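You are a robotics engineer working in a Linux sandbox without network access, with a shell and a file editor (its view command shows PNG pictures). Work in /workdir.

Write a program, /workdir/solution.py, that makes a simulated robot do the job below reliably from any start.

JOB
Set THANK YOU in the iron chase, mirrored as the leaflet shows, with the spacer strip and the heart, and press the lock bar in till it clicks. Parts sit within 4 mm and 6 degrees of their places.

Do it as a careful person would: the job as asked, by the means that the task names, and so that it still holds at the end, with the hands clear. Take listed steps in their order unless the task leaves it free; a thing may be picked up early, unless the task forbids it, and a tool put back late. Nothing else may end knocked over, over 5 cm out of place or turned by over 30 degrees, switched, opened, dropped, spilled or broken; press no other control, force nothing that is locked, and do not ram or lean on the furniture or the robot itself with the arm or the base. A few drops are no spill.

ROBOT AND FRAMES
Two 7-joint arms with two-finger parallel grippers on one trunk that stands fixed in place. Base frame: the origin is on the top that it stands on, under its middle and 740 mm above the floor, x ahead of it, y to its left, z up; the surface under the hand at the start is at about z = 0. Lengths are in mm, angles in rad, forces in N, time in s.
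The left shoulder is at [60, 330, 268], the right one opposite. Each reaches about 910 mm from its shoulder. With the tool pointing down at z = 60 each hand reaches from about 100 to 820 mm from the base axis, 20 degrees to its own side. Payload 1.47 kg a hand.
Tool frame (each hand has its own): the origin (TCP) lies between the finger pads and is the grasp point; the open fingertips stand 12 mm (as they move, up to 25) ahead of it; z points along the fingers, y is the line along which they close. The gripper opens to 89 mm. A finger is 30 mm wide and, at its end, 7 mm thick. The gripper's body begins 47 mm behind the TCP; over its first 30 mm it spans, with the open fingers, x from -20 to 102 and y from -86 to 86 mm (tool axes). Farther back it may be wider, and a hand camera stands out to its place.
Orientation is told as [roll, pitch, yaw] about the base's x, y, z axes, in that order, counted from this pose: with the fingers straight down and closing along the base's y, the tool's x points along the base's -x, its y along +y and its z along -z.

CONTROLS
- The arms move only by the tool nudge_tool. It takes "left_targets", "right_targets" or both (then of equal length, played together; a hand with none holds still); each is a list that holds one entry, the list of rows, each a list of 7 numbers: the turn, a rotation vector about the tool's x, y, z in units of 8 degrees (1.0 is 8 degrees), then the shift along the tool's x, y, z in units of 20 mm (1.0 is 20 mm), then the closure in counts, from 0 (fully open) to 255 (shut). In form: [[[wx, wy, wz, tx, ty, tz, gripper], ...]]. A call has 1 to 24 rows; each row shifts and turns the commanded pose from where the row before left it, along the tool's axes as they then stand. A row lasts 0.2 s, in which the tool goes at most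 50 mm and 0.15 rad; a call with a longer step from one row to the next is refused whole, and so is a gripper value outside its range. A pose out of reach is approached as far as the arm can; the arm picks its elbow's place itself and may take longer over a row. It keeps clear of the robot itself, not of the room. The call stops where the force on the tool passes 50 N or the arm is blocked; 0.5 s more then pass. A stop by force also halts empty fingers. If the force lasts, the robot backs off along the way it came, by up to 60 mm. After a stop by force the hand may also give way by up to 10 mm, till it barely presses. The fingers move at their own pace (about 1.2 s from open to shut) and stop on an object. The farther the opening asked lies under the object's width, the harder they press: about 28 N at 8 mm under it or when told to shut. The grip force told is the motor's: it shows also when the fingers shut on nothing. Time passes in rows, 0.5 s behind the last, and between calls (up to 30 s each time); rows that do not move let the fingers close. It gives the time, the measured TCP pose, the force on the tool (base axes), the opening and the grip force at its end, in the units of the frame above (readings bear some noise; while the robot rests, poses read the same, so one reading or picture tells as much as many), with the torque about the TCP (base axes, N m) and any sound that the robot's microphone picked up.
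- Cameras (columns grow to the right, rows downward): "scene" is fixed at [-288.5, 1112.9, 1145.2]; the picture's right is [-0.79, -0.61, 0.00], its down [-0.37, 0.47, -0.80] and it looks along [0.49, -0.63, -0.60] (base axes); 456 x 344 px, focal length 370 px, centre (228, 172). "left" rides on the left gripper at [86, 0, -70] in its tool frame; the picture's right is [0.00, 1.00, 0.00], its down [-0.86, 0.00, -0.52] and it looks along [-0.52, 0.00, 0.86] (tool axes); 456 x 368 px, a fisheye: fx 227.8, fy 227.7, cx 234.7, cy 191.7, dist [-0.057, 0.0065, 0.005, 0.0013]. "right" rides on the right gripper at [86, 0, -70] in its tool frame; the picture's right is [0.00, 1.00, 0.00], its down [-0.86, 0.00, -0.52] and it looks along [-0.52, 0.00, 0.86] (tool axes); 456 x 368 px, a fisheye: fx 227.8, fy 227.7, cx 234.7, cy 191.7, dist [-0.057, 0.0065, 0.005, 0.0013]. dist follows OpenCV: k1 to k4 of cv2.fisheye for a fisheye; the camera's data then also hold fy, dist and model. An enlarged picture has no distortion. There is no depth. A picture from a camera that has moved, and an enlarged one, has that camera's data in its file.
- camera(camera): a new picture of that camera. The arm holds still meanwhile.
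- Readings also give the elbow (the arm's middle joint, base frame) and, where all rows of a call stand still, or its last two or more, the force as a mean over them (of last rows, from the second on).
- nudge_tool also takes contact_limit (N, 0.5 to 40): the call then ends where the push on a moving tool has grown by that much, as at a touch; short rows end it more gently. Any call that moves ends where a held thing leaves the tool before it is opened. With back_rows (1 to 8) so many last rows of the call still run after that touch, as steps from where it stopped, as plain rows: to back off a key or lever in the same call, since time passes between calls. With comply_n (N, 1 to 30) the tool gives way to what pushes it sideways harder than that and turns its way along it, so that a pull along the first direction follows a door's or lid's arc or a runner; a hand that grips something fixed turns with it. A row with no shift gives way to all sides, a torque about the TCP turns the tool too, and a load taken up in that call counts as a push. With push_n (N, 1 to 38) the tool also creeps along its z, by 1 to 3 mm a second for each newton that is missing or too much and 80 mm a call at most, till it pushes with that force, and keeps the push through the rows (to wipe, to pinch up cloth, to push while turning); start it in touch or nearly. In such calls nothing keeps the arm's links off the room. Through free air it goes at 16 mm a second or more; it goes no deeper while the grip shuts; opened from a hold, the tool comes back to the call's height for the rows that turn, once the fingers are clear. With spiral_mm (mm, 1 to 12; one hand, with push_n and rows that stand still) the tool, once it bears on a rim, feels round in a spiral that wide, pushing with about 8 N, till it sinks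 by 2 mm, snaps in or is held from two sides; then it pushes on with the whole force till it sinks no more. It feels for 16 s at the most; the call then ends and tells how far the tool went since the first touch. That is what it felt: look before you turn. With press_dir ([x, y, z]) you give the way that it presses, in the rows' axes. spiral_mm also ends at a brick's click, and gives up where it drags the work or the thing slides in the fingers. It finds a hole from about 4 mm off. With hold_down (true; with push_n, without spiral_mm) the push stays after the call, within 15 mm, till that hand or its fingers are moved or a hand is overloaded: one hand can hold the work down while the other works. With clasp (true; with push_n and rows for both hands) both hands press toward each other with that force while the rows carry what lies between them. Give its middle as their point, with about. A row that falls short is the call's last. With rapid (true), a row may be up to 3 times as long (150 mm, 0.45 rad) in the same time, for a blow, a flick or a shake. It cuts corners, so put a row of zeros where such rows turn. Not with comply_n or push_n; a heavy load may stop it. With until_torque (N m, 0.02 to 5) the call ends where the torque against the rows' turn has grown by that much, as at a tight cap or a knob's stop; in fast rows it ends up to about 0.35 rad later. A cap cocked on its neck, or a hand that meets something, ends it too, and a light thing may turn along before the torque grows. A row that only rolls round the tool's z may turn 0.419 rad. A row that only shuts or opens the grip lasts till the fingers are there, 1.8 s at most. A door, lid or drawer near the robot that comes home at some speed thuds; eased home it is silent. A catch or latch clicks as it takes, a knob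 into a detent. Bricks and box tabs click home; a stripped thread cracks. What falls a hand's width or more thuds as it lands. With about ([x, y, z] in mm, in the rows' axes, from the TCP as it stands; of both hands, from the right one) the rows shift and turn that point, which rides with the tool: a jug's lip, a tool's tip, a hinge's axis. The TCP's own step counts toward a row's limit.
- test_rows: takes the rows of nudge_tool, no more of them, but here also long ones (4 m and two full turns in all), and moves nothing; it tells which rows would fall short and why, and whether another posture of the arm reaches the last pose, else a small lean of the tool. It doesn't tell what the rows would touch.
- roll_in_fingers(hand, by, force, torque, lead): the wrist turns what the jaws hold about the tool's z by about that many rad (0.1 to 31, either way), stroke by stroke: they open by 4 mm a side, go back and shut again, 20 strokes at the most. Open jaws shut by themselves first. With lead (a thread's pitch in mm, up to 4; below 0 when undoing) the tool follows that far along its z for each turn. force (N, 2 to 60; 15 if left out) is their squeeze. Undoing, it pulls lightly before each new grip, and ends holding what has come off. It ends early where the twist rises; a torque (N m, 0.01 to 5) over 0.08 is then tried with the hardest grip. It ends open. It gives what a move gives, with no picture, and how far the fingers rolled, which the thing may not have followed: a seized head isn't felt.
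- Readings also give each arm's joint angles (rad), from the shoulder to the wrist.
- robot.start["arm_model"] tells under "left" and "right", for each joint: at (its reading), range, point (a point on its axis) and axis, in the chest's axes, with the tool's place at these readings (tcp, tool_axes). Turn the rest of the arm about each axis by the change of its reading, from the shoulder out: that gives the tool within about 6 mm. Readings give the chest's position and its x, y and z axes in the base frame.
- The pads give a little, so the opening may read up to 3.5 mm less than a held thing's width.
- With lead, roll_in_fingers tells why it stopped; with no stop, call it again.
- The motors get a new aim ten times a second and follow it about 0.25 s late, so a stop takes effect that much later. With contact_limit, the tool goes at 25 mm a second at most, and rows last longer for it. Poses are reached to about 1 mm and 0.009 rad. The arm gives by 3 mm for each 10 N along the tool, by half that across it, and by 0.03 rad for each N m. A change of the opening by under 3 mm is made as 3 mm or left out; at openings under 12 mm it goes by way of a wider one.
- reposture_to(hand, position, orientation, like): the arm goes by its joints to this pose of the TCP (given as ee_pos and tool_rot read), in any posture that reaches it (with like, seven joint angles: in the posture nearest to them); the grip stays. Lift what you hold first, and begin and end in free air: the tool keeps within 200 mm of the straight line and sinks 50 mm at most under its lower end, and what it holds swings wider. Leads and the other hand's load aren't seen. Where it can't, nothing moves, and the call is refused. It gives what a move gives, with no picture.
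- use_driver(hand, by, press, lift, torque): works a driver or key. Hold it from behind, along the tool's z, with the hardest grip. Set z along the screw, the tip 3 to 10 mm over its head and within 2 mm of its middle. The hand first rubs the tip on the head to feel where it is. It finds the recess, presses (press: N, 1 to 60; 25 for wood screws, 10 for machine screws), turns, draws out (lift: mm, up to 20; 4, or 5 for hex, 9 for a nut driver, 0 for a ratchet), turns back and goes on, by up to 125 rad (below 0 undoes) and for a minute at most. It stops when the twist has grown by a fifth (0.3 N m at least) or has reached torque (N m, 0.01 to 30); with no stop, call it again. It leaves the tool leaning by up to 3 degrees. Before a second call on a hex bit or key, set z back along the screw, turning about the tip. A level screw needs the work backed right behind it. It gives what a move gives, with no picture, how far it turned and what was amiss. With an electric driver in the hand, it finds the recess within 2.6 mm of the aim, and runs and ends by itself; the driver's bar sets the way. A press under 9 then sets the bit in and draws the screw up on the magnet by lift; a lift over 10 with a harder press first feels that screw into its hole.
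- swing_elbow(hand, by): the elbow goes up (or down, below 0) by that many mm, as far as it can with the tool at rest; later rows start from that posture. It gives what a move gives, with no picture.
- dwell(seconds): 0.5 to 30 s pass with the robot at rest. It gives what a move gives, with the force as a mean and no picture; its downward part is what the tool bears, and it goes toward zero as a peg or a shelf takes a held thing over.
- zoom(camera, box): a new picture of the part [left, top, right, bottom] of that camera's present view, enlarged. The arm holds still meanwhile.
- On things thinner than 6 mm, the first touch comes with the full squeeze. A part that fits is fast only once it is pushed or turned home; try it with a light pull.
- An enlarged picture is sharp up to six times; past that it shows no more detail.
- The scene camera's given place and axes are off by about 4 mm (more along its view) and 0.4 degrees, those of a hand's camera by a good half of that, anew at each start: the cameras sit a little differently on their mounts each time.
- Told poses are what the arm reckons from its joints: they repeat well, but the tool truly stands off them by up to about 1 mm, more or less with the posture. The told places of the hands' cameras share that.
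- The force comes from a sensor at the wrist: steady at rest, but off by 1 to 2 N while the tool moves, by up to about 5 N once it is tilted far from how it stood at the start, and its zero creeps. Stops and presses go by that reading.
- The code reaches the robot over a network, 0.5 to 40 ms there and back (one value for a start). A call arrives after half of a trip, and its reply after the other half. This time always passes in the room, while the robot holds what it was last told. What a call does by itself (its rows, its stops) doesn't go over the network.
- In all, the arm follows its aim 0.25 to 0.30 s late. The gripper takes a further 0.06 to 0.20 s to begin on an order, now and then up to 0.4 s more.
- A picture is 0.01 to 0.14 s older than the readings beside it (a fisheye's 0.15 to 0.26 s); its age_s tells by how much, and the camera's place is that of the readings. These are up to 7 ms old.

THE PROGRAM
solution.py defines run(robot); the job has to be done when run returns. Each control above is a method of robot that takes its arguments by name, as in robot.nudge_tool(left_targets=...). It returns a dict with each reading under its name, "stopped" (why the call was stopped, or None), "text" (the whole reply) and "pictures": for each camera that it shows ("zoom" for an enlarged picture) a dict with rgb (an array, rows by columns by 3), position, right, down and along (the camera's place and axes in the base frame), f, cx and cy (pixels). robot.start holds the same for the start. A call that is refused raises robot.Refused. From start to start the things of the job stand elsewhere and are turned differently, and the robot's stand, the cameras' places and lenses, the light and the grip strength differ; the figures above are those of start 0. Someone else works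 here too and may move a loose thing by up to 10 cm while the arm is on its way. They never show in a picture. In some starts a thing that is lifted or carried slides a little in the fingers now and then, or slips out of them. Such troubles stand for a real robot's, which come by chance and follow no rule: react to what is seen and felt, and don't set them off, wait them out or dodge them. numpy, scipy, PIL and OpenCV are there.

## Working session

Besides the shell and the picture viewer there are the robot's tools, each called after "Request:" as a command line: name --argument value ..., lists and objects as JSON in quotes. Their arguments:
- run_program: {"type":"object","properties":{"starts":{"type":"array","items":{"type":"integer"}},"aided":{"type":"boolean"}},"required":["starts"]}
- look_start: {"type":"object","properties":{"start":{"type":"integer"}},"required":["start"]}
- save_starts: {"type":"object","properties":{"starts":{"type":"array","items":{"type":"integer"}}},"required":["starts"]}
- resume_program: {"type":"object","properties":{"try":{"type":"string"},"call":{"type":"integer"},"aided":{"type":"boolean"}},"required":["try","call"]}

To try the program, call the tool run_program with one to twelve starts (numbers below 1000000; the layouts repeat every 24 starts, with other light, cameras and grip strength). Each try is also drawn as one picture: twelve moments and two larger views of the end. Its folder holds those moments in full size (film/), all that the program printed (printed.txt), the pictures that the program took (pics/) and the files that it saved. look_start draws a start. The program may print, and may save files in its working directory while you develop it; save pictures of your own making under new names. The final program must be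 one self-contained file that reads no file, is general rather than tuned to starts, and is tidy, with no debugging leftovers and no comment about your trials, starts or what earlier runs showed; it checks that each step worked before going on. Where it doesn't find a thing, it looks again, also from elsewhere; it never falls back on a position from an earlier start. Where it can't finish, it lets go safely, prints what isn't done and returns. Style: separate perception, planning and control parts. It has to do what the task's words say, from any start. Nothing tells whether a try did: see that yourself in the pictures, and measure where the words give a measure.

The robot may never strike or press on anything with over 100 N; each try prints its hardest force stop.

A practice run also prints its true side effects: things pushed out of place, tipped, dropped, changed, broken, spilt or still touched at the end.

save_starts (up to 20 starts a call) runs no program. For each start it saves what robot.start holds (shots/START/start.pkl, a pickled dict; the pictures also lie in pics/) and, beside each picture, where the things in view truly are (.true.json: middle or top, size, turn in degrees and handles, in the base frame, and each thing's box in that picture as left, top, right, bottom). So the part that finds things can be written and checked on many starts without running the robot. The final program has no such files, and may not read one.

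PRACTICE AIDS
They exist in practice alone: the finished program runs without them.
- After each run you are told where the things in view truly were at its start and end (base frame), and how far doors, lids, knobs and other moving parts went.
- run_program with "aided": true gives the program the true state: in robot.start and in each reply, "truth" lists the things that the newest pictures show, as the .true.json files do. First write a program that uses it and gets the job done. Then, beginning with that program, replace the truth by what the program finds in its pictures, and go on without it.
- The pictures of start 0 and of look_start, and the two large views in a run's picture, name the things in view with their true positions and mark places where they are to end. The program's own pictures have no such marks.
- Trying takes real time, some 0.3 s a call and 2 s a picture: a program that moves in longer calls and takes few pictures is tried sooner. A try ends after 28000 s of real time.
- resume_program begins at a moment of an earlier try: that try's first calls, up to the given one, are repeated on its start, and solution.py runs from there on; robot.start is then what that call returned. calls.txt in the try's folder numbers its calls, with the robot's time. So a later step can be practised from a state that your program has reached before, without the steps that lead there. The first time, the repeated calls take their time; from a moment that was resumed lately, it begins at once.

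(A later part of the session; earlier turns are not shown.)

```bash
cd /workdir && cat dev/hook.py dev/t10.py dev/log.py dev/lib.py dev/ed.py dev/lg.sh dev/resume.py dev/x_resume.py build.sh
```

```text
# ---- DEV HOOK
import time as _time, pickle as _pickle
np.set_printoptions(precision=2, suppress=True, linewidth=200)
_S = dict(n=0, truth={}, t0=_time.time(), fits=[], calls=0)
def _short(n):
    n=n.replace('letter ','').replace(' block','').replace('iron ','').replace(' strip','')
    return n.upper() if len(n)==1 else n
def _show(F):
    return f"({F[0,3]:.1f},{F[1,3]:.1f},{F[2,3]:.1f} y{np.degrees(heading(F)):.1f} T{np.degrees(np.arccos(np.clip(F[2,2],-1,1))):.1f})"
def _rel(F):
    return f"[{F[0,3]:.2f} {F[1,3]:.2f} {F[2,3]:.2f} r{np.degrees(rotation_vector(F[:3,:3])).round(1)}]"
def _true(shape):
    t=_S['truth'].get(shape.name)
    return '' if not t else f"true({t['centre'][0]:.0f},{t['centre'][1]:.0f},{t['centre'][2]-shape.relief/2:.1f} y{t['yaw']:.0f} T{t['tilt']})"
def _log(*a): print(f"#{_S['n']} {_S.get('t',0):.0f}s", *a)
class _Robot:
    def __init__(s, r): s.r=r; s.start=r.start; s.Refused=r.Refused
    def __getattr__(s, name):
        def call(**k):
            try: o=getattr(s.r,name)(**k)
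            except s.Refused as e:
                _S['n']+=1; _log('REFUSED',name,str(e)[:200]); raise
            _S['n']+=1; _S['calls']+=1; _S['t']=o.get('time_s',_S.get('t',0))
            for t in o.get('truth',[]) or []: _S['truth'][_short(t['name'])]=t
            extra=[l for l in o['text'].split('\n') if not l.split(':')[0].startswith(('time_s','left_','right_','chest')) and l.strip()]
            if name!='zoom' and (o.get('stopped') or any(w in o['text'] for w in ('reach','heard'))): (lambda e:(e or not k.get('contact_limit')) and _log('  !',name[:6],e,o.get(('left' if 'left_targets' in k else 'right')+'_wrist_force')))(' '.join(e for e in extra if 'joints allow' not in e and 'changed by as much' not in e)[:260])
            return o
        return call
_zoom=Camera.zoom
def _z(s,p):
    v=_zoom(s,p); v.n=_S['n']; _S['fits'].append(('view',v.n,v.frame,v.focal,v.centre,s.hand.pose,s.hand.opening)); return v
Camera.zoom=_z
_fit=fit_shape
def fit_shape(views,shape,guess,*a,**k):
    f=_fit(views,shape,guess,*a,**k); _S['last']=(f,views,k.get('boxes',())); return f
_best=best_fit
def best_fit(views,shape,guesses,reach,**k):
    f=_best(views,shape,guesses,reach,**k); _S['last']=(f,views,k.get('boxes',())); return f
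_strip=fit_strip
def fit_strip(views,shape,guess,su,boxes=()):
    f=_strip(views,shape,guess,su,boxes); _S['last']=(f,views,boxes); return f
def _wrap(cls,name,before=None,after=None):
    f=getattr(cls,name)
    def g(s,*a,**k):
        if before: before(s,*a,**k)
        r=f(s,*a,**k)
        if after: after(r,s,*a,**k)
        return r
    setattr(cls,name,g)
def _keep(kind,shape,guess):
    f,views,boxes=_S['last']; _S['fits'].append((kind,[v.n for v in views],shape.name,f.frame,f.score,guess,boxes)); return f
_wrap(Camera,'calibrate',after=lambda r,s:_log('mount',s.hand.side,None if s.mount_error is None else _rel(s.mount_error)))
_wrap(Camera,'measure',after=lambda r,s,sh,g,su,b:(lambda f:_log('measure',sh.name,r is not None,f'{f.score:.2f}',_show(f.frame),_true(sh),'vs guess',_rel(inverse(g)@f.frame)))(_keep('measure',sh,g)))
_wrap(Camera,'measure_offered',after=lambda r,s,sh,g,b:(lambda f:_log('offered',sh.name,f'{f.score:.2f}',_rel(inverse(g)@f.frame)))(_keep('offered',sh,g)))
_wrap(Camera,'measure_held',after=lambda r,s,sh,g:(lambda f:_log('held',sh.name,f'{f.score:.2f}',r is not None and _rel(g@inverse(r)),f'w{s.hand.opening}'))(_keep('held',sh,s.hand.pose@inverse(g))))
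_wrap(Camera,'measure_chase',after=lambda r,s,g,c,b,ro:(lambda f:_log('chase',f'{f.score:.2f}',f.count,_show(f.frame),_true(CHASE),_rel(inverse(g)@f.frame)))(_keep('chase',CHASE,g)))
_wrap(World,'take_in',after=lambda r,s,x:_log('world',s.leaflet and np.round(s.leaflet),'chase',s.chase is not None and _show(s.chase),'missing',[b.name for b in [*BLOCKS.values(),*STRIPS] if b not in s.loose and b not in s.seated],'off',[(k.name,_show(F),_true(k)) for k,F in s.loose.items() if k.name in _S['truth'] and np.linalg.norm(F[:2,3]-_S['truth'][k.name]['centre'][:2])>8]))
_wrap(Job,'pick',before=lambda s,h,sh,p:_log('PICK',sh.name,h.side,f'cost {p.cost:.1f} open {p.opening} tuck {tuck_of(h.joints)}','grasp',p.grasp[:3,3].round(1),p.grasp[:3,0].round(2),'goal',p.goal is not None and _show(p.goal)))
_wrap(Hand,'reposture',after=lambda r,s,t,j:_log('reposture',s.side,r,tuck_of(j),t[:3,3].round()))
_wrap(Hand,'release',before=lambda s,sp:_log('release',s.part.name,_rel(inverse(slot_of(s.part))@inverse(_S['job'].world.chase)@s.pose@inverse(s.grasp)) if s.part in STEPS else '','F',s.force))
def _off(j,h): return (j.offset(h).round(1),h.force.round(0)) if h.part else None
_wrap(Job,'sink',after=lambda r,s,h,sp,he,d=0:_log(' sink',r,f'to {he:.1f}',bool(h.reply['stopped']),_off(s,h)))
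_feel=Hand.feel
def _f(s,w,*a,**k):
    r=_feel(s,w,*a,**k)
    if s.part in STEPS and _S.get('slide'): _log(' slide touch',not r,_off(_S['job'],s))
    return r
Hand.feel=_f
_wrap(Job,'slide',before=lambda s,*a:_S.update(slide=1),after=lambda r,s,*a:_S.update(slide=0))
_wrap(Hand,'press',after=lambda r,s,*a:_log('press',r,s.force))
_wrap(Job,'check_seat',after=lambda r,s,sh:_log('SEATED',sh.name,s.world.seated[sh].round(1)))
_NAMES={**BLOCKS,'spacer':SPACER,'lock bar':LOCK_BAR,'chase':CHASE}
def _save(job,shape):
    w=job.world; nm=lambda d:{k.name:v for k,v in d.items()}
    st=dict(call=_S['calls'],n=_S['n'],mat=w.mat,leaflet=w.leaflet,chase=w.chase,loose=nm(w.loose),seated=nm(w.seated),lost=nm(w.lost),glimpsed=[k.name for k in w.glimpsed],active=job.active.side,
        hands={k:(h.aim,h.closure,job.cameras[k].mount_error) for k,h in job.hands.items()},truth=_S['truth'],
        start={**{k:v for k,v in _S['start'].items() if k in('arm_model','chest position')},'pictures':{k:{**{a:b for a,b in v.items() if a!='rgb'},'shape':v['rgb'].shape} for k,v in _S['start']['pictures'].items()}})
    if all(h.part is None for h in job.hands.values()):
        _S.setdefault('states',[]).append(st); _log('STATE',shape.name)
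_wrap(Job,'advance',before=_save)
_run=run
RESUME=None
def run(robot):
    r=_Robot(robot)
    if RESUME:
        st=RESUME['start']
        r.start={**robot.start,**st,'pictures':{k:{**v,'rgb':np.zeros(v['shape'],np.uint8)} for k,v in st['pictures'].items()}}
        _S.update(n=RESUME['n'],calls=RESUME['call'],truth=RESUME['truth'])
    _S['start']=r.start
    init=Job.__init__
    def i2(s,r):
        init(s,r); _S['job']=s
        if RESUME:
            w=s.world; un=lambda d:{_NAMES[k]:v for k,v in d.items()}
            w.mat,w.leaflet,w.chase=RESUME['mat'],RESUME['leaflet'],RESUME['chase']
            w.loose,w.seated,w.lost=un(RESUME['loose']),un(RESUME['seated']),un(RESUME['lost'])
            w.glimpsed={_NAMES[k] for k in RESUME['glimpsed']}; s.active=s.hands[RESUME['active']]
            for k,h in s.hands.items(): h.aim,h.closure,s.cameras[k].mount_error=RESUME['hands'][k]
            sv,sp=s.survey,s.set_part
            s.survey=lambda thorough: thorough and sv(thorough)
            s.set_part=lambda sh: sh in w.seated or sp(sh)
    Job.__init__=i2
    try: _run(r)
    finally:
        _pickle.dump(_S['fits'],open('fits.pkl','wb')); _pickle.dump(_S.get('states'),open('states.pkl','wb')); _log('real',round(_time.time()-_S['t0']),'cpu',round(_time.process_time()))
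from log import *
ims=[]
for r,n in (('017_start1',69),('017_start6',171),('017_start6',365),('017_start2',513),('017_start2',590),('017_start2',439)):
    L=Log(r);S=pickle.load(open(L.dir+'/states.pkl','rb'));st=[s for s in S if s['n']<n][-1]
    ns=[k for k in L.vs if st['n']<k<=n][:4];vs=[L.view(k) for k in ns];p=list(st['lost'].values())[0]
    print(r,n,st['lost'],vs[0].eye)
    top=TopView(vs,p[:2]-170,p[:2]+170);ims.append(bgr(top.rgb))
mont(ims,'/workdir/m1.png',3,450)
from lib import *
class V(View):
    def __init__(s,rgb,frame,focal,centre):
        s.frame=frame;s.eye=frame[:3,3];s.focal=focal;s.centre=centre;s.rgb=np.asarray(rgb,np.float32);s.tones=np.sqrt(cv2.GaussianBlur(s.rgb,(0,0),0.8)+4)
SH={**BLOCKS,'spacer':SPACER,'lock bar':LOCK_BAR,'chase':CHASE}
class Log:
    def __init__(s,run):
        s.dir=glob.glob(f'/workdir/runs/{run}*')[0]
        s.L=pickle.load(open(s.dir+'/fits.pkl','rb'))
        s.vs={e[1]:e for e in s.L if e[0]=='view'}
        s.fits=[e for e in s.L if e[0]!='view']
        s.pics=sorted(glob.glob(s.dir+'/pics/*zoom*.png'))
        s.pics=s.pics[-len(s.vs):]; s.order={n:i for i,n in enumerate(sorted(s.vs))}
    def view(s,n):
        e=s.vs[n]
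        v=V(cv2.imread(s.pics[s.order[n]])[...,::-1],e[2],e[3],e[4]);v.n=n;v.tool=e[5];v.opening=e[6];return v
    def fit(s,n):
        return [e for e in s.fits if n in e[1]][0]
import glob,pickle,sys,time,os,json
sys.path.insert(0,'/workdir')
from mont import mont
for f in sorted(glob.glob('/workdir/src/*.py')): exec(compile(open(f).read(),f,'exec'))
np.set_printoptions(precision=2,suppress=True,linewidth=170)
def short(n):
    n=n.replace('letter ','').replace(' block','').replace('iron ','').replace(' strip','')
    return n.upper() if len(n)==1 else n
def draw(view,edges,frame,k=2,im=None,col=None):
    if im is None: im=cv2.resize(view.rgb.astype(np.uint8)[...,::-1].copy(),None,fx=k,fy=k,interpolation=cv2.INTER_CUBIC)
    if len(edges.points):
      for u,p in zip(view.project(apply(frame,edges.points)),edges.polar): cv2.circle(im,tuple(np.round((u+.5)*k-.5).astype(int).tolist()),max(1,k//2),col or((0,255,255) if p else (255,0,255)),-1)
    return im
def drawfit(view,shape,frame,k=2,im=None,boxes=(),col=None):
    e=visible_edges(shape,apply(inverse(frame),view.eye));e=e[~hidden(apply(frame,e.points),view.eye,boxes)]
    return draw(view,e,frame,k,im,col)
def truepose(t,shape):
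    c=np.array(t['centre'])-[0,0,shape.relief/2]
    return pose(c,rotation(np.radians(t['yaw'])*Z))
def show(F):
    return f"({F[0,3]:.1f},{F[1,3]:.1f},{F[2,3]:.1f} y{np.degrees(heading(F)):.1f} T{np.degrees(np.arccos(np.clip(F[2,2],-1,1))):.1f})"
def survey_logs():
    out={}
    for f in sorted(glob.glob('/workdir/runs/0[01][09]_start*/log.pkl')):
        s=int(f.split('start')[1].split('/')[0]);L,T=pickle.load(open(f,'rb'))
        me={st['side']:camera_mount_error(View(st['fingers']),st['tool'],st['opening']) for st in L if 'fingers' in st}
        out[s]=([[View(t,me[st['side']]) for t in st['tiles']] for st in L],{short(k):v for k,v in T.items()})
    return out
def bgr(a): return np.clip(a,0,255).astype(np.uint8)[...,::-1].copy()
def sub(p,a,b,new):
    p='/workdir/'+p;s=open(p).read(); assert s.count(a)==1,(p,a,s.count(a)); i=s.index(a); j=s.index(b,i+1) if b else len(s)
    open(p,'w').write(s[:i]+new+s[j:])
def rep(p,a,b):
    p='/workdir/'+p;s=open(p).read(); assert s.count(a)==1,(p,a,s.count(a)); open(p,'w').write(s.replace(a,b))
A,B1,B2,C,D,E,F=['src/'+n+'.py' for n in('a_geometry','b1_fitting','b2_search','c_kinematics','d_planning','e_control','f_job')];H='dev/hook.py'
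#!/bin/bash
# lg.sh RUN [regex] : compact log
f=$(ls -d /workdir/runs/$1*|head -1); f=$( [ -f $f/log.txt ] && echo $f/log.txt || echo $f/printed.txt )
grep -v "REFUSED repost" $f | grep -E "${2:-.}" | sed -E 's/array\(//g; s/ +/ /g; s/\)\)/)/g' | awk '{k=$3 $4 $5; if(k==p && $3=="reposture"){n++; next} if(n) print "   (+" n " more)"; n=0; p=k; print}' | cut -c1-${3:-170}
import sys,glob,pickle,base64
d=glob.glob(f'/workdir/runs/{sys.argv[1]}*')[0]
st=[s for s in pickle.load(open(d+'/states.pkl','rb')) if s['n']==int(sys.argv[2])][0]
open('/workdir/dev/x_resume.py','w').write(f"\nimport base64 as _b\nRESUME=_pickle.loads(_b.b64decode({base64.b64encode(pickle.dumps(st))!r}))\n"+(open(sys.argv[3]).read() if len(sys.argv)>3 else ''))
print(d,'call',st['call'])

import base64 as _b
RESUME=_pickle.loads(_b.b64decode(b'gASVnSEAAAAAAAB9lCiMBGNhbGyUTR0BjAFulE0dAYwDbWF0lIwWbnVtcHkuX2NvcmUubXVsdGlhcnJheZSMDF9yZWNvbnN0cnVjdJSTlIwFbnVtcHmUjAduZGFycmF5lJOUSwCFlEMBYpSHlFKUKEsBSwRLBIaUaAeMBWR0eXBllJOUjAJmOJSJiIeUUpQoSwOMATyUTk5OSv////9K/////0sAdJRiiUOABtpknPL/7z8AvEdp2EVtvwAAAAAAAAAAAAAA4HJndkAAvEdp2EVtPwbaZJzy/+8/AAAAAAAAAAAAAAAAwcxiQAAAAAAAAAAAAAAAAAAAAAAAAAAAAADwPwAAAAAAABBAAAAAAAAAAAAAAAAAAAAAAAAAAAAAAAAAAAAAAAAA8D+UdJRiaAZoCUsAhZRoC4eUUpQoSwFLA4WUaBOJQxgAAACAQLFiQAAAACCbt3xAAAAAAAAAEECUdJRihpSMB2xlYWZsZXSUaASMBnNjYWxhcpSTlGgQjAJmOJSJiIeUUpQoSwNoFE5OTkr/////Sv////9LAHSUYkMIINchBfq7gECUhpRSlGghaCRDCOpM7Mv9p2BAlIaUUpRoIWgkQwhEHQQ8DEGBQJSGlFKUh5SMBWNoYXNllGgGaAlLAIWUaAuHlFKUKEsBSwRLBIaUaBOJQ4A8tcNJFhdJPwEfeL3x/+8/tTyzAyiNbb9F1SjMAXxyQDHr59/g/++/sF/YmLhzSD8C7KEtDBt2v+leT9xuuWJAMoZevC8Ydr++CX7PtZVtP7OvLtDT/+8/ODb1yfZIMUAAAAAAAAAAAAAAAAAAAAAAAAAAAAAAAAAAAAAAAADwP5R0lGKMBWxvb3NllH2UKIwIbG9jayBiYXKUaAZoCUsAhZRoC4eUUpQoSwFLBEsEhpRoE4lDgC3jpUMhQ4A/VUK+eZWXgr/vBXJ2Z//vP6jXXJLcuHhAaNFJlnf97z8zEvKQAw6Yv2LEmPf1sYC/ZlqZbBb0eUAykCpH9yCYP3nK3dhm/e8/eTO2/VA0gj/79ZWGs3wxQAAAAAAAAAAAAAAAAAAAAAAAAAAAAAAAAAAAAAAAAPA/lHSUYowBRZRoBmgJSwCFlGgLh5RSlChLAUsESwSGlGgTiUOAny9ObhmxtD9TaEs4GeTvP+QlBzpPvZA/uNMnmP8AcUALpf+vyeTvv9bEoV5dpbQ/ynFcXEc1hz8oeul5okV3QAClQWnWbYQ/RAzA8S6fkb98kR4YYf7vP8zN02lRoTBAAAAAAAAAAAAAAAAAAAAAAAAAAAAAAAAAAAAAAAAA8D+UdJRijAFMlGgGaAlLAIWUaAuHlFKUKEsBSwRLBIaUaBOJQ4BDaqW7ECDHv/MSIwr8Tu8/c0hCDmS9uT+KUujPLz52QKO8sgU/3+6/A4P6vNIExL9ScxoPNxfLv8zfYhobCoBAyTkzVRN+yL9zQyJlhU/Bv5HSIMvwG+8/EgFL9xxjM0AAAAAAAAAAAAAAAAAAAAAAAAAAAAAAAAAAAAAAAADwP5R0lGJ1jAZzZWF0ZWSUfZQojAFUlGgGaAlLAIWUaAuHlFKU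KEsBSwKFlGgTiUMQwDXU+/lIC8DA3t34msf1v5R0lGKMAUiUaAZoCUsAhZRoC4eUUpQoSwFLAoWUaBOJQxAAKFUhGanYv4DNTbW0luO/lHSUYowBQZRoBmgJSwCFlGgLh5RSlChLAUsChZRoE4lDEFgtdj3NbQPAKMV+SrU/AsCUdJRijAFOlGgGaAlLAIWUaAuHlFKUKEsBSwKFlGgTiUMQwEYuKdoP5b+A984nkvrxv5R0lGKMAUuUaAZoCUsAhZRoC4eUUpQoSwFLAoWUaBOJQxCAW06J3S3Uv/DSilXrZvu/lHSUYowGc3BhY2VylGgGaAlLAIWUaAuHlFKUKEsBSwKFlGgQjAJmOJSJiIeUUpQoSwNoFE5OTkr/////Sv////9LAHSUYolDEIB0s0Fqmue/AAAAAAAAAACUdJRijAFZlGgGaAlLAIWUaAuHlFKUKEsBSwKFlGh6iUMQIPjwPX3H4L/A6M4zYi3Yv5R0lGKMAU+UaAZoCUsAhZRoC4eUUpQoSwFLAoWUaHqJQxCAh3YxSLHxv4BGXYJCD+W/lHSUYowBVZRoBmgJSwCFlGgLh5RSlChLAUsChZRoeolDEPBpYtbnYRPAYBzrVdME5b+UdJRijAVoZWFydJRoBmgJSwCFlGgLh5RSlChLAUsChZRoeolDEECvkO5SAOe/AAAAAAAAAACUdJRidYwEbG9zdJR9lIwIZ2xpbXBzZWSUXZQoaEdoQGg5ZYwGYWN0aXZllIwFcmlnaHSUjAVoYW5kc5R9lCiMBGxlZnSUaAZoCUsAhZRoC4eUUpQoSwFLBEsEhpRoeolDgMRA6QxE9tI/msVjqy+Q7j8AAAAAAAAAAAAAAAAAwGJAmsVjqy+Q7j/EQOkMRPbSvwAAAAAAAAAAAAAAAABgg0AAAAAAAAAAAAAAAAAAAAAAAAAAAAAA8L8AAAAAAMB3QAAAAAAAAAAAAAAAAAAAAAAAAAAAAAAAAAAAAAAAAPA/lHSUYkcAAAAAAAAAAGgGaAlLAIWUaAuHlFKUKEsBSwRLBIaUaBOJQ4AsfOHv+//vP2vVeZFQ/Uu/vbo2q2UOXT8A9ILeQ+3lv3QDRRsv8ks/BKI8pv7/7z9erwtbgolIP4DyKwNBIPs/voCgORMRXb9Mpsc2z3xIvxNYNx38/+8/ADxkZ6So9r8AAAAAAAAAAAAAAAAAAAAAAAAAAAAAAAAAAAAAAADwP5R0lGKHlGifaAZoCUsAhZRoC4eUUpQoSwFLBEsEhpRoeolDgMAntbArpXO/xbgMBM7/7z9tLevwl1d0P65PGRwtWXFAG7iWf7T/7z9AGIYfiIBzP7TTBTfxxHw/5uQhXsH2Z0CJvbLY+Kt8P5im9c26enQ/AiQCaLL/77+wP1luDqBWQAAAAAAAAAAAAAAAAAAAAAAAAAAAAAAAAAAAAAAAAPA/lHSUYkcAAAAAAAAAAGgGaAlLAIWUaAuHlFKUKEsBSwRLBIaUaBOJQ4AFQPud+P/vPwWJTaCOomO/shclmtKmUr8AiEs0DsXDP9vP8pOjpGM/ENy7LPn/7z8q4oP2No5MPwB+AJfBRNo/93zK3wueUj+N76VmFqVMvy/YQtj9/+8/AIduqX36AcAAAAAAAAAAAAAAAAAAAAAAAAAAAAAAAAAAAAAAAADwP5R0lGKHlHWMBXRydXRolH2UKIwFY2hhc2WUfZQojARuYW1llIwKaXJvbiBjaGFzZZSMBmNlbnRyZZRdlChHQHJwAAAAAABHQGLAAAAAAABHQDIAAAAAAABljARzaXpllF2UKEdAZQAAAAAAAEdAYQAAAAAAAEdAMwAAAAAAAGWMA3lhd5RHwFaAAAAAAACMBHRpbHSUSwCMCmZvb3RfdG9wX3qUXZQoR0AgAAAAAAAAR0A7AAAAAAAAZXVoUH2UKGjBjA5sZXR0ZXIgdCBibG9ja5Row12UKEdAdJAAAAAAAEdAVwAAAAAAAEdAOAAAAAAAAGVoxV2UKEdAOwAAAAAAAEdARQAAAAAAAEdANwAAAAAAAGVox0fAVoAAAAAAAGjISwBoyV2UKEdAKAAAAAAAAEdAQYAAAAAAAGV1aFd9lChowYwObGV0dGVyIGggYmxvY2uUaMNdlChHQHSQAAAAAABHQF4AAAAAAABHQDgAAAAAAABlaMVdlChHQDwAAAAAAABHQEUAAAAAAABHQDcAAAAAAABlaMdHQFaAAAAAAABoyEsAaMldlChHQCgAAAAAAABHQEGAAAAAAABldWhefZQoaMGMDmxldHRlciBhIGJsb2NrlGjDXZQoR0B0kAAAAAAAR0BioAAAAAAAR0A4AAAAAAAAZWjFXZQoR0A+AAAAAAAAR0BFAAAAAAAAR0A3AAAAAAAAZWjHR8BWgAAAAAAAaMhL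AGjJXZQoR0AoAAAAAAAAR0BBgAAAAAAAZXVoZX2UKGjBjA5sZXR0ZXIgbiBibG9ja5Row12UKEdAdJAAAAAAAEdAZmAAAAAAAEdAOAAAAAAAAGVoxV2UKEdAPQAAAAAAAEdARQAAAAAAAEdANwAAAAAAAGVox0dAVoAAAAAAAGjISwBoyV2UKEdAKAAAAAAAAEdAQYAAAAAAAGV1aGx9lChowYwObGV0dGVyIGsgYmxvY2uUaMNdlChHQHSQAAAAAABHQGnAAAAAAABHQDgAAAAAAABlaMVdlChHQDoAAAAAAABHQEUAAAAAAABHQDcAAAAAAABlaMdHwFaAAAAAAABoyEsAaMldlChHQCgAAAAAAABHQEGAAAAAAABldWh+fZQoaMGMDmxldHRlciB5IGJsb2NrlGjDXZQoR0BxYAAAAAAAR0BXQAAAAAAAR0A4AAAAAAAAZWjFXZQoR0A8AAAAAAAAR0BFAAAAAAAAR0A3AAAAAAAAZWjHR8BWgAAAAAAAaMhLAGjJXZQoR0AoAAAAAAAAR0BBgAAAAAAAZXVohX2UKGjBjA5sZXR0ZXIgbyBibG9ja5Row12UKEdAcTAAAAAAAEdAXsAAAAAAAEdAOAAAAAAAAGVoxV2UKEdAPgAAAAAAAEdARQAAAAAAAEdANwAAAAAAAGVox0dAVoAAAAAAAGjISwBoyV2UKEdAKAAAAAAAAEdAQYAAAAAAAGV1aIx9lChowYwObGV0dGVyIHUgYmxvY2uUaMNdlChHQHFgAAAAAABHQGMAAAAAAABHQDgAAAAAAABlaMVdlChHQDwAAAAAAABHQEUAAAAAAABHQDcAAAAAAABlaMdHwFaAAAAAAABoyEsAaMldlChHQCgAAAAAAABHQEGAAAAAAABldYwFaGVhcnSUfZQoaMGMC2hlYXJ0IGJsb2NrlGjDXZQoR0BxYAAAAAAAR0BoAAAAAAAAR0A4AAAAAAAAZWjFXZQoR0BLAAAAAAAAR0BFAAAAAAAAR0A3AAAAAAAAZWjHR8BWgAAAAAAAaMhLAGjJXZQoR0AoAAAAAAAAR0BBgAAAAAAAZXWMBnNwYWNlcpR9lChowYwMc3BhY2VyIHN0cmlwlGjDXZQoR0BzAAAAAAAAR0BioAAAAAAAR0A1AAAAAAAAZWjFXZQoR0BhgAAAAAAAR0AiAAAAAAAAR0AyAAAAAAAAZWjHR8BWgAAAAAAAaMhLAGjJXZQoR0AoAAAAAAAAR0A+AAAAAAAAZXWMCGxvY2sgYmFylH2UKGjBjAhsb2NrIGJhcpRow12UKEdAd5AAAAAAAEcAAAAAAAAAAEdAMwAAAAAAAGVoxV2UKEdAYUAAAAAAAEdAMAAAAAAAAEdANQAAAAAAAGVox0cAAAAAAAAAAGjISwBoyV2UKEdAIAAAAAAAAEdAPQAAAAAAAGV1aEd9lChowYwObGV0dGVyIGwgYmxvY2uUaMNdlChHQHaAAAAAAABHQH/gAAAAAABHQDQAAAAAAABlaMVdlChHQDYAAAAAAABHQEUAAAAAAABHQDcAAAAAAABlaMdHwFkAAAAAAABoyEsAaMldlChHQCAAAAAAAABHQD8AAAAAAABldYwOZ3JlZW4gd29yayBtYXSUfZQojARuYW1llIwOZ3JlZW4gd29yayBtYXSUjAZjZW50cmWUXZQoR0B2gAAAAAAAR0BiwAAAAAAAR0AQAAAAAAAAZYwEc2l6ZZRdlChHQIzAAAAAAABHQHLAAAAAAABHQCAAAAAAAABljAN5YXeUR8BWgAAAAAAAjAR0aWx0lEsAjApmb290X3RvcF96lF2UKEcAAAAAAAAAAEdAIAAAAAAAAGV1aEB9lChqDAEAAIwObGV0dGVyIGUgYmxvY2uUag4BAABdlChHQHEwAAAAAABHQHcgAAAAAABHQDQAAAAAAABlahABAABdlChHQDgAAAAAAABHQEUAAAAAAABHQDcAAAAAAABlahIBAABHwFWAAAAAAABqEwEAAEsAahQBAABdlChHQCAAAAAAAABHQD8AAAAAAABldYwRd29vZCB0eXBlIGxlYWZsZXSUfZQojARuYW1llIwRd29vZCB0eXBlIGxlYWZsZXSUjAZjZW50cmWUXZQoR0CD0AAAAAAAR0B1QAAAAAAAR0BgoAAAAAAAZYwEc2l6ZZRdlChHQHpAAAAAAABHQGggAAAAAABHQHCQAAAAAABljAN5YXeUR8BWgAAAAAAAjAR0aWx0lEsAjApmb290X3RvcF96lF2UKEcAAAAAAAAAAEdAcJAAAAAAAGV1jApvdXRsZXQgYm94lH2UKIwEbmFtZZSMCm91dGxldCBib3iUjAZjZW50cmWUXZQoR0CJoAAAAAAAR8A0AAAAAAAAR0BlgAAAAAAA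ZYwEc2l6ZZRdlChHQFPAAAAAAABHQFPAAAAAAABHQDYAAAAAAABljAN5YXeUR0BWgAAAAAAAjAR0aWx0lEsAjApmb290X3RvcF96lF2UKEdAZCAAAAAAAEdAZwAAAAAAAGV1jBRyZWNlaXB0IHByaW50ZXIgcGx1Z5R9lCiMBG5hbWWUjBRyZWNlaXB0IHByaW50ZXIgcGx1Z5SMBmNlbnRyZZRdlChHQImgAAAAAABHwDQAAAAAAABHQGdAAAAAAABljARzaXpllF2UKEdAQgAAAAAAAEdARAAAAAAAAEdARYAAAAAAAGWMA3lhd5RHQFaAAAAAAACMBHRpbHSUSwCMCmZvb3RfdG9wX3qUXZQoR0BkgAAAAAAAR0Bp4AAAAAAAZXWMDXN0YXIgc2VhbCBib3iUfZQojARuYW1llIwNc3RhciBzZWFsIGJveJSMBmNlbnRyZZRdlChHQIswAAAAAABHQHhwAAAAAABHQGaAAAAAAABljARzaXpllF2UKEdARwAAAAAAAEdARwAAAAAAAEdAKgAAAAAAAGWMA3lhd5RHwFWAAAAAAACMBHRpbHSUSwCMCmZvb3RfdG9wX3qUXZQoR0BloAAAAAAAR0BnQAAAAAAAZXWMEmJ1dHRlcmZseSBzZWFsIGJveJR9lChqNQEAAIwSYnV0dGVyZmx5IHNlYWwgYm94lGo3AQAAXZQoR0CLQAAAAAAAR0BbAAAAAAAAR0BoAAAAAAAAZWo5AQAAXZQoR0BHAAAAAAAAR0BHAAAAAAAAR0AqAAAAAAAAZWo7AQAAR8BXAAAAAAAAajwBAABLAGo9AQAAXZQoR0BnQAAAAAAAR0Bo4AAAAAAAZXWMD3BsYW5ldCBzZWFsIGJveJR9lChqNQEAAIwPcGxhbmV0IHNlYWwgYm94lGo3AQAAXZQoR0CLKAAAAAAAR0BkwAAAAAAAR0BoIAAAAAAAZWo5AQAAXZQoR0BHAAAAAAAAR0BHAAAAAAAAR0AqAAAAAAAAZWo7AQAAR8BXwAAAAAAAajwBAABLAGo9AQAAXZQoR0BnQAAAAAAAR0Bo4AAAAAAAZXV1jAVzdGFydJR9lCiMDmNoZXN0IHBvc2l0aW9ulF2UKEe/uZmZmZmZmkc/yZmZmZmZmkdAcMAAAAAAAGWMCWFybV9tb2RlbJR9lCiMBGxlZnSUfZQojAJhdJRdlChHv+kwQDmr8zhHv9c47zTWoWJHP86Vlf7aZhNHQADood+5OJtHP7VbqyGBWghHP/YsMiKR+0BHQASByCFsYVJljAVyYW5nZZRdlChdlChHwAhvRJEpiJBHQAhvRJEpiJBlXZQoR8AAMlb/wRXfR0AAedXko4MnZV2UKEfACG9EkSmIkEdACG9EkSmIkGVdlChHv6rO7g88s+VHQAlFvAGjbi9lXZQoR8AIb0SRKYiQR0AIb0SRKYiQZV2UKEe/+odp7CzkZUdACNqASWZ7X2VdlChHwAhvRJEpiJBHQAhvRJEpiJBlZYwFcG9pbnSUXZQoXZQoR0BOAAAAAAAAR0B0oAAAAAAARwAAAAAAAAAAZV2UKEdATgAAAAAAAEdAdKAAAAAAAEcAAAAAAAAAAGVdlChHwCrMzMzMzM1HQHAEzMzMzM1HQHEeZmZmZmZlXZQoR0A9AAAAAAAAR0BxlMzMzMzNR0ByQZmZmZmaZV2UKEdAdGTMzMzMzUdAfT5mZmZmZkdAcvszMzMzM2VdlChHQHRkzMzMzM1HQH0+ZmZmZmZHQHL7MzMzMzNlXZQoR0B4WAAAAAAAR0B/1mZmZmZmR0BpzMzMzMzNZWWMBGF4aXOUXZQoXZQoRwAAAAAAAAAARwAAAAAAAAAAR7/wAAAAAAAAZV2UKEe/5qpkwvg3tUc/5pa7mMfigkcAAAAAAAAAAGVdlChHP9AJ1JUYKplHP9AYk3S8an9Hv+3qs2eg+QllXZQoR7/hBiTdLxqgRz/q9pRGc4HYRz+1gQYk3S8bZV2UKEe/6k3S8an750e/4TTWoWHk90c/yANG3F1jiGVdlChHv+GBBiTdLxtHP+rJhfBvaURHP2IFvAGjbi9lXZQoRz9xnOB19v0iRz8qNuLrHEMtRz/wAAAAAAAAZWWMBnNsaWRlc5RdlCiJiYmJiYmJZYwDdGNwlF2UKEdAeE5mZmZmZkdAf9ZmZmZmZkdATEzMzMzMzWWMCXRvb2xfYXhlc5RdlChdlChHv/AAAAAAAABHv0OpKjBVMmFHP3Gc4HX2/SJlXZQoR79DqSowVTJhRz/wAAAAAAAAR78qNuLrHEMtZV2UKEe/cZzgdfb9Ike/Kjbi6xxDLUe/8AAAAAAAAGVldYwFcmlnaHSUfZQoal8BAABdlChHP+qfvnbItDlHP8AydnTRYzVHP604R28q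WkdHP/jeFcpsoDxHv364UeuFHrhHP/de54GD+R5HwAIDYRNATqVlamEBAABdlChdlChHwAhvRJEpiJBHQAhvRJEpiJBlXZQoR8AAMlb/wRXfR0AAedXko4MnZV2UKEfACG9EkSmIkEdACG9EkSmIkGVdlChHv6rO7g88s+VHQAlFvAGjbi9lXZQoR8AIb0SRKYiQR0AIb0SRKYiQZV2UKEe/+odp7CzkZUdACNqASWZ7X2VdlChHwAhvRJEpiJBHQAhvRJEpiJBlZWpqAQAAXZQoXZQoR0BOAAAAAAAAR8B0oAAAAAAARwAAAAAAAAAAZV2UKEdATgAAAAAAAEfAdKAAAAAAAEcAAAAAAAAAAGVdlChHQFU5mZmZmZpHwHLrMzMzMzNHQHIrMzMzMzNlXZQoR0BdbMzMzMzNR8BwYzMzMzMzR0BxwZmZmZmaZV2UKEdAdSAAAAAAAEdAIMzMzMzMzUdAdDmZmZmZmmVdlChHQHUgAAAAAABHQCDMzMzMzM1HQHQ5mZmZmZplXZQoR0B4HmZmZmZmR0BQ4AAAAAAAR0BsUzMzMzMzZWVqcwEAAF2UKF2UKEcAAAAAAAAAAEcAAAAAAAAAAEc/8AAAAAAAAGVdlChHv+enhsImgJ1HP+WNT987ZFpHAAAAAAAAAABlXZQoRz+1wo9cKPXDRz+34oJAt4A0Rz/vvnbItDlYZV2UKEe/6NXPqs2ehEc/5C0OVgQYk0c/fX2/SH/LkmVdlChHP+QJAt4A0bdHP+i0OVgQYk5Hv7wOvt+kP+ZlXZQoR7/o2rn1WbPQRz/kKCQLeANHR78qNuLrHEMtZV2UKEc/M6kqMFUyYUcAAAAAAAAAAEe/8AAAAAAAAGVlanwBAABdlCiJiYmJiYmJZWp+AQAAXZQoR0B4HmZmZmZmR0BQ4AAAAAAAR0BTMzMzMzMzZWqAAQAAXZQoXZQoR7/wAAAAAAAARz9DqSowVTJhR78zqSowVTJhZV2UKEc/Q6kqMFUyYUc/8AAAAAAAAEcAAAAAAAAAAGVdlChHPzOpKjBVMmFHAAAAAAAAAABHv/AAAAAAAABlZXV1jAhwaWN0dXJlc5R9lCiMBXNjZW5llH2UKIwIcG9zaXRpb26UaAZoCUsAhZRoC4eUUpQoSwFLA4WUaBOJQxgAAAAAAAhywJqZmZmZY5FAzczMzMzkkUCUdJRijAVyaWdodJRoBmgJSwCFlGgLh5RSlChLAUsDhZRoE4lDGHNoke18P+m/RIts5/up478AAAAAAAAAAJR0lGKMBGRvd26UaAZoCUsAhZRoC4eUUpQoSwFLA4WUaBOJQxjIBz2bVZ/Xv/jCZKpgVN4/L90kBoGV6b+UdJRijAVhbG9uZ5RoBmgJSwCFlGgLh5RSlChLAUsDhZRoE4lDGI/k8h/Sb98/WMoyxLEu5L9iodY07zjjv5R0lGKMAWaUR0B3IAAAAAAAjAJjeJRHQGyAAAAAAACMAmN5lEdAZYAAAAAAAIwFYWdlX3OURz+Yk3S8an76jAVzaGFwZZRNWAFNyAFLA4eUdWqFAQAAfZQojAhwb3NpdGlvbpRoBmgJSwCFlGgLh5RSlChLAUsDhZRoE4lDGGZmZmZmznJAZmZmZmbmUEAzMzMzM+t5QJR0lGKMBXJpZ2h0lGgGaAlLAIWUaAuHlFKUKEsBSwOFlGgTiUMYYTJVMCqpQ78AAAAAAADwP2EyVTAqqVM/lHSUYowEZG93bpRoBmgJSwCFlGgLh5RSlChLAUsDhZRoE4lDGKmkTkATYes/LUMc6+I2Gr82zTtO0ZHgP5R0lGKMBWFsb25nlGgGaAlLAIWUaAuHlFKUKEsBSwOFlGgTiUMYNs07TtGR4D/HuriNBvBWP6mkTkATYeu/lHSUYmrGAQAAR0BseZmZmZmajAJjeJRHQG1WZmZmZmaMAmN5lEdAZ/ZmZmZmZowCZnmUR0BsdmZmZmZmjARkaXN0lGgGaAlLAIWUaAuHlFKUKEsBSwSFlGgTiUMgyXa+nxovrb85tMh2vp96P3sUrkfhenQ/lPYGX5hMVT+UdJRijAVtb2RlbJSMB2Zpc2hleWWUjAVhZ2Vfc5RHP81wo9cKPXFqygEAAE1wAU3IAUsDh5R1al0BAAB9lCiMCHBvc2l0aW9ulGgGaAlLAIWUaAuHlFKUKEsBSwOFlGgTiUMYAAAAAAAAc0AAAAAAANB/QAAAAAAAwHhAlHSUYowFcmlnaHSUaAZoCUsAhZRoC4eUUpQoSwFLA4WUaBOJQxiSy39Iv31dvwAAAAAAAPA/LUMc6+I2Sj+UdJRijARkb3dulGgGaAlLAIWUaAuHlFKUKEsBSwOFlGgTiUMY+aBns+pz6z8vbqMBvAVSP+LplbIMceA/lHSUYowFYWxvbmeU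aAZoCUsAhZRoC4eUUpQoSwFLA4WUaBOJQxji6ZWyDHHgP18HzhlR2ls/+aBns+pz67+UdJRiasYBAABHQGx5mZmZmZqMAmN4lEdAbVZmZmZmZowCY3mUR0Bn9mZmZmZmjAJmeZRHQGx2ZmZmZmaMBGRpc3SUaAZoCUsAhZRoC4eUUpQoSwFLBIWUaBOJQyDJdr6fGi+tvzm0yHa+n3o/exSuR+F6dD+U9gZfmExVP5R0lGKMBW1vZGVslIwHZmlzaGV5ZZSMBWFnZV9zlEc/yn752yLQ5WrKAQAATXABTcgBSwOHlHV1dXUu'))
#!/bin/bash
cd /workdir; cat src/*.py > solution.py; [ "$1" = final ] || cat dev/hook.py >> solution.py; [ -n "$2" ] && cat "$2" >> solution.py; python3 -c "import ast;ast.parse(open('solution.py').read())"; python3 -m pyflakes solution.py 2>/dev/null | head; wc -l solution.py
```

```bash
cd /workdir && dev/lg.sh 017_start1 "PICK|STATE|Again|meet|reposture|joint|world|Not done" 230 | sed -E 's/head pan.*//' | head -90
```

```text
#23 36s world [487. 182. 605.] chase (188.9,101.9,16.5 y-7.0 T0.8) missing [] off []
#23 36s STATE T
#32 59s PICK T left cost 0.0 open 56.0 tuck 0 grasp [ 2. 0. 25.2] [-1. 0. 0.] goal False
#51 87s STATE H
#58 107s PICK H right cost 0.0 open 56.0 tuck 0 grasp [-5. 0. 25.2] [-1. 0. 0.] goal False
Again: the H slipped out.
#63 116s STATE H
#69 120s world [487. 182. 605.] chase (190.7,100.2,16.8 y-7.1 T0.4) missing ['H'] off []
#117 162s world [487. 182. 605.] chase (190.7,100.2,16.8 y-7.1 T0.4) missing [] off []
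#121 173s PICK H right cost 0.0 open 56.0 tuck 0 grasp [-5. 0. 25.2] [-1. 0. 0.] goal False
#139 196s STATE A
#146 218s PICK A left cost 0.0 open 56.0 tuck 0 grasp [ 1.8 0. 25.9] [ 0.96 0. -0.3 ] goal False
#164 244s STATE N
#169 262s ! nudge_ right hand out of reach, approached as far as the arm can: row 14 (row 14: the arm would meet the other arm; short by 25.0 mm and 0.0 rad) 
#170 263s ! nudge_ right hand out of reach, approached as far as the arm can: row 1 (row 1: the arm would meet the other arm; short by 28.0 mm and 0.0 rad) 
#171 263s ! nudge_ right hand out of reach, approached as far as the arm can: row 1 (row 1: the arm would meet the other arm; short by 44.0 mm and 0.0 rad) 
Again: the arm found no way.
#171 263s STATE N
#172 266s ! nudge_ right hand out of reach, approached as far as the arm can: row 2 (row 2: the arm would meet the other arm; short by 24.0 mm and 0.0 rad) 
#173 267s ! nudge_ right hand out of reach, approached as far as the arm can: row 1 (row 1: the arm would meet the other arm; short by 32.0 mm and 0.0 rad) 
#174 268s ! nudge_ right hand out of reach, approached as far as the arm can: row 1 (row 1: the arm would meet the other arm; short by 44.0 mm and 0.0 rad) 
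Again: the arm found no way.
#174 268s STATE N
#175 271s ! nudge_ right hand out of reach, approached as far as the arm can: row 2 (row 2: the arm would meet the other arm; short by 29.0 mm and 0.0 rad) 
#176 271s ! nudge_ right hand out of reach, approached as far as the arm can: row 1 (row 1: the arm would meet the other arm; short by 32.0 mm and 0.0 rad) 
#177 272s ! nudge_ right hand out of reach, approached as far as the arm can: row 1 (row 1: the arm would meet the other arm; short by 44.0 mm and 0.0 rad) 
Again: the arm found no way.
#177 272s STATE N
#178 275s ! nudge_ right hand out of reach, approached as far as the arm can: row 2 (row 2: the arm would meet the other arm; short by 24.0 mm and 0.0 rad) 
#179 276s ! nudge_ right hand out of reach, approached as far as the arm can: row 1 (row 1: the arm would meet the other arm; short by 32.0 mm and 0.0 rad) 
#180 276s ! nudge_ right hand out of reach, approached as far as the arm can: row 1 (row 1: the arm would meet the other arm; short by 44.0 mm and 0.0 rad) 
#181 276s reposture right False 0 [ 92. 212. 280.]
#182 278s reposture right True 0 [112. 210. 280.]
#183 279s ! nudge_ right hand out of reach, approached as far as the arm can: row 2 (row 2: the arm would meet the other arm; short by 12.0 mm and 0.0 rad) 
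Again: the arm did not get there.
#183 279s STATE N
#184 282s ! nudge_ right hand out of reach, approached as far as the arm can: row 2 (row 2: the arm would meet the other arm; short by 28.0 mm and 0.0 rad) 
Again: the arm found no way.
#186 284s STATE N
#187 287s ! nudge_ right hand out of reach, approached as far as the arm can: row 2 (row 2: the arm would meet the other arm; short by 17.0 mm and 0.0 rad) 
#190 288s reposture right False 0 [ 92. 211. 280.]
   (+1 more)
#192 289s reposture right True 0 [110. 210. 280.]
#193 290s ! nudge_ right hand out of reach, approached as far as the arm can: row 2 (row 2: the arm would meet the other arm; short by 22.0 mm and 0.0 rad) 
Again: the arm did not get there.
#193 290s STATE N
#194 293s ! nudge_ right hand out of reach, approached as far as the arm can: row 2 (row 2: the arm would meet the other arm; short by 26.0 mm and 0.052 rad) 
#196 295s reposture right True 0 [ 93. 204. 200.]
#197 296s ! nudge_ right hand out of reach, approached as far as the arm can: row 2 (row 2: the arm would meet the other arm; short by 10.0 mm and 0.0 rad) 
Again: the arm did not get there.
#197 296s STATE N
#198 299s ! nudge_ right hand out of reach, approached as far as the arm can: row 2 (row 2: the arm would meet the other arm; short by 28.0 mm and 0.0 rad) 
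#204 316s PICK N left cost 7.0 open 43.0 tuck 0 grasp [ 0. -22.3 22.9] [ 0. -0.94 -0.34] goal (375.0,0.0,18.0 y0.0 T0.0)
#215 333s STATE N
#222 352s PICK N right cost 0.0 open 56.0 tuck 0 grasp [-5. 0. 25.2] [-1. 0. 0.] goal False
#227 360s ! nudge_ right hand out of reach, approached as far as the arm can: row 8 (row 8: joint 1 at its end (1 is at the shoulder); short by 20.0 mm and 0.0 rad) 
#229 364s reposture right True 0 [154. 137. 200.]
#243 382s STATE K
#249 398s PICK K left cost 0.0 open 56.0 tuck 0 grasp [-1.2 0. 25.9] [-0.96 0. 0.3 ] goal False
#271 430s STATE spacer
#279 452s PICK spacer right cost 0.0 open 23.0 tuck 0 grasp [-0. 0. 22.5] [-1. 0. 0.] goal False
#311 500s STATE Y
#317 516s PICK Y left cost 0.0 open 56.0 tuck 0 grasp [ 0. 0. 25.2] [-1. 0. 0.] goal False
#336 545s STATE O
#339 552s PICK O left cost 0.0 open 56.0 tuck 0 grasp [ 5. 0. 25.2] [-1. 0. 0.] goal False
#357 577s STATE U
#359 586s ! nudge_ left hand out of reach, approached as far as the arm can: row 22 (row 22: the arm would meet the other arm; short by 14.0 mm and 0.122 rad) 
#360 588s ! nudge_ left hand out of reach, approached as far as the arm can: row 3 (row 3: the arm would meet the other arm; short by 36.0 mm and 0.0 rad) 
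#361 588s reposture left False 0 [ 149. -172. 200.]
#362 588s ! nudge_ left hand out of reach, approached as far as the arm can: row 1 (row 1: the arm would meet the other arm; short by 36.0 mm and 0.0 rad) 
#363 588s reposture left False 0 [ 138. -174. 280.]
   (+2 more)
Again: the arm found no way.
#365 588s STATE U
#366 591s ! nudge_ left hand out of reach, approached as far as the arm can: row 2 (row 2: the arm would meet the other arm; short by 26.0 mm and 0.087 rad) 
#367 591s ! nudge_ left hand out of reach, approached as far as the arm can: row 1 (row 1: the arm would meet the other arm; short by 33.0 mm and 0.0 rad) 
#368 591s reposture left False 0 [ 136. -170. 200.]
   (+2 more)
#371 592s ! nudge_ left hand out of reach, approached as far as the arm can: row 1 (row 1: the arm would meet the other arm; short by 38.0 mm and 0.0 rad) 
#372 592s reposture left False 0 [ 136. -170. 280.]
   (+2 more)
Again: the arm found no way.
#374 592s STATE U
#375 594s ! nudge_ left hand out of reach, approached as far as the arm can: row 2 (row 2: the arm would meet the other arm; short by 26.0 mm and 0.087 rad) 
#376 595s ! nudge_ left hand out of reach, approached as far as the arm can: row 1 (row 1: the arm would meet the other arm; short by 33.0 mm and 0.0 rad) 
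#377 595s reposture left False 0 [ 150. -176. 200.]
#378 596s ! nudge_ left hand out of reach, approached as far as the arm can: row 1 (row 1: the arm would meet the other arm; short by 38.0 mm and 0.0 rad) 
#379 596s reposture left False 0 [ 141. -177. 280.]
   (+1 more)
Again: the arm found no way.
```

```bash
cd /workdir && grep -h "REFUSED" runs/017_start*/printed.txt | sed -E 's/^#[0-9]+ [0-9]+s //' | sort | uniq -c | sort -rn | head; ls runs/017_start1 runs/017_start1/film | head -40
```

```text
    517 REFUSED reposture_to it found no way there; nothing moved
runs/017_start1:
calls.txt
film
film.png
fits.pkl
pics
printed.txt
solution.py
states.pkl

runs/017_start1/film:
00_0s.png
01_29s.png
02_70s.png
03_95s.png
04_120s.png
05_155s.png
06_215s.png
07_272s.png
08_341s.png
09_425s.png
10_588s.png
11_668s.png
```

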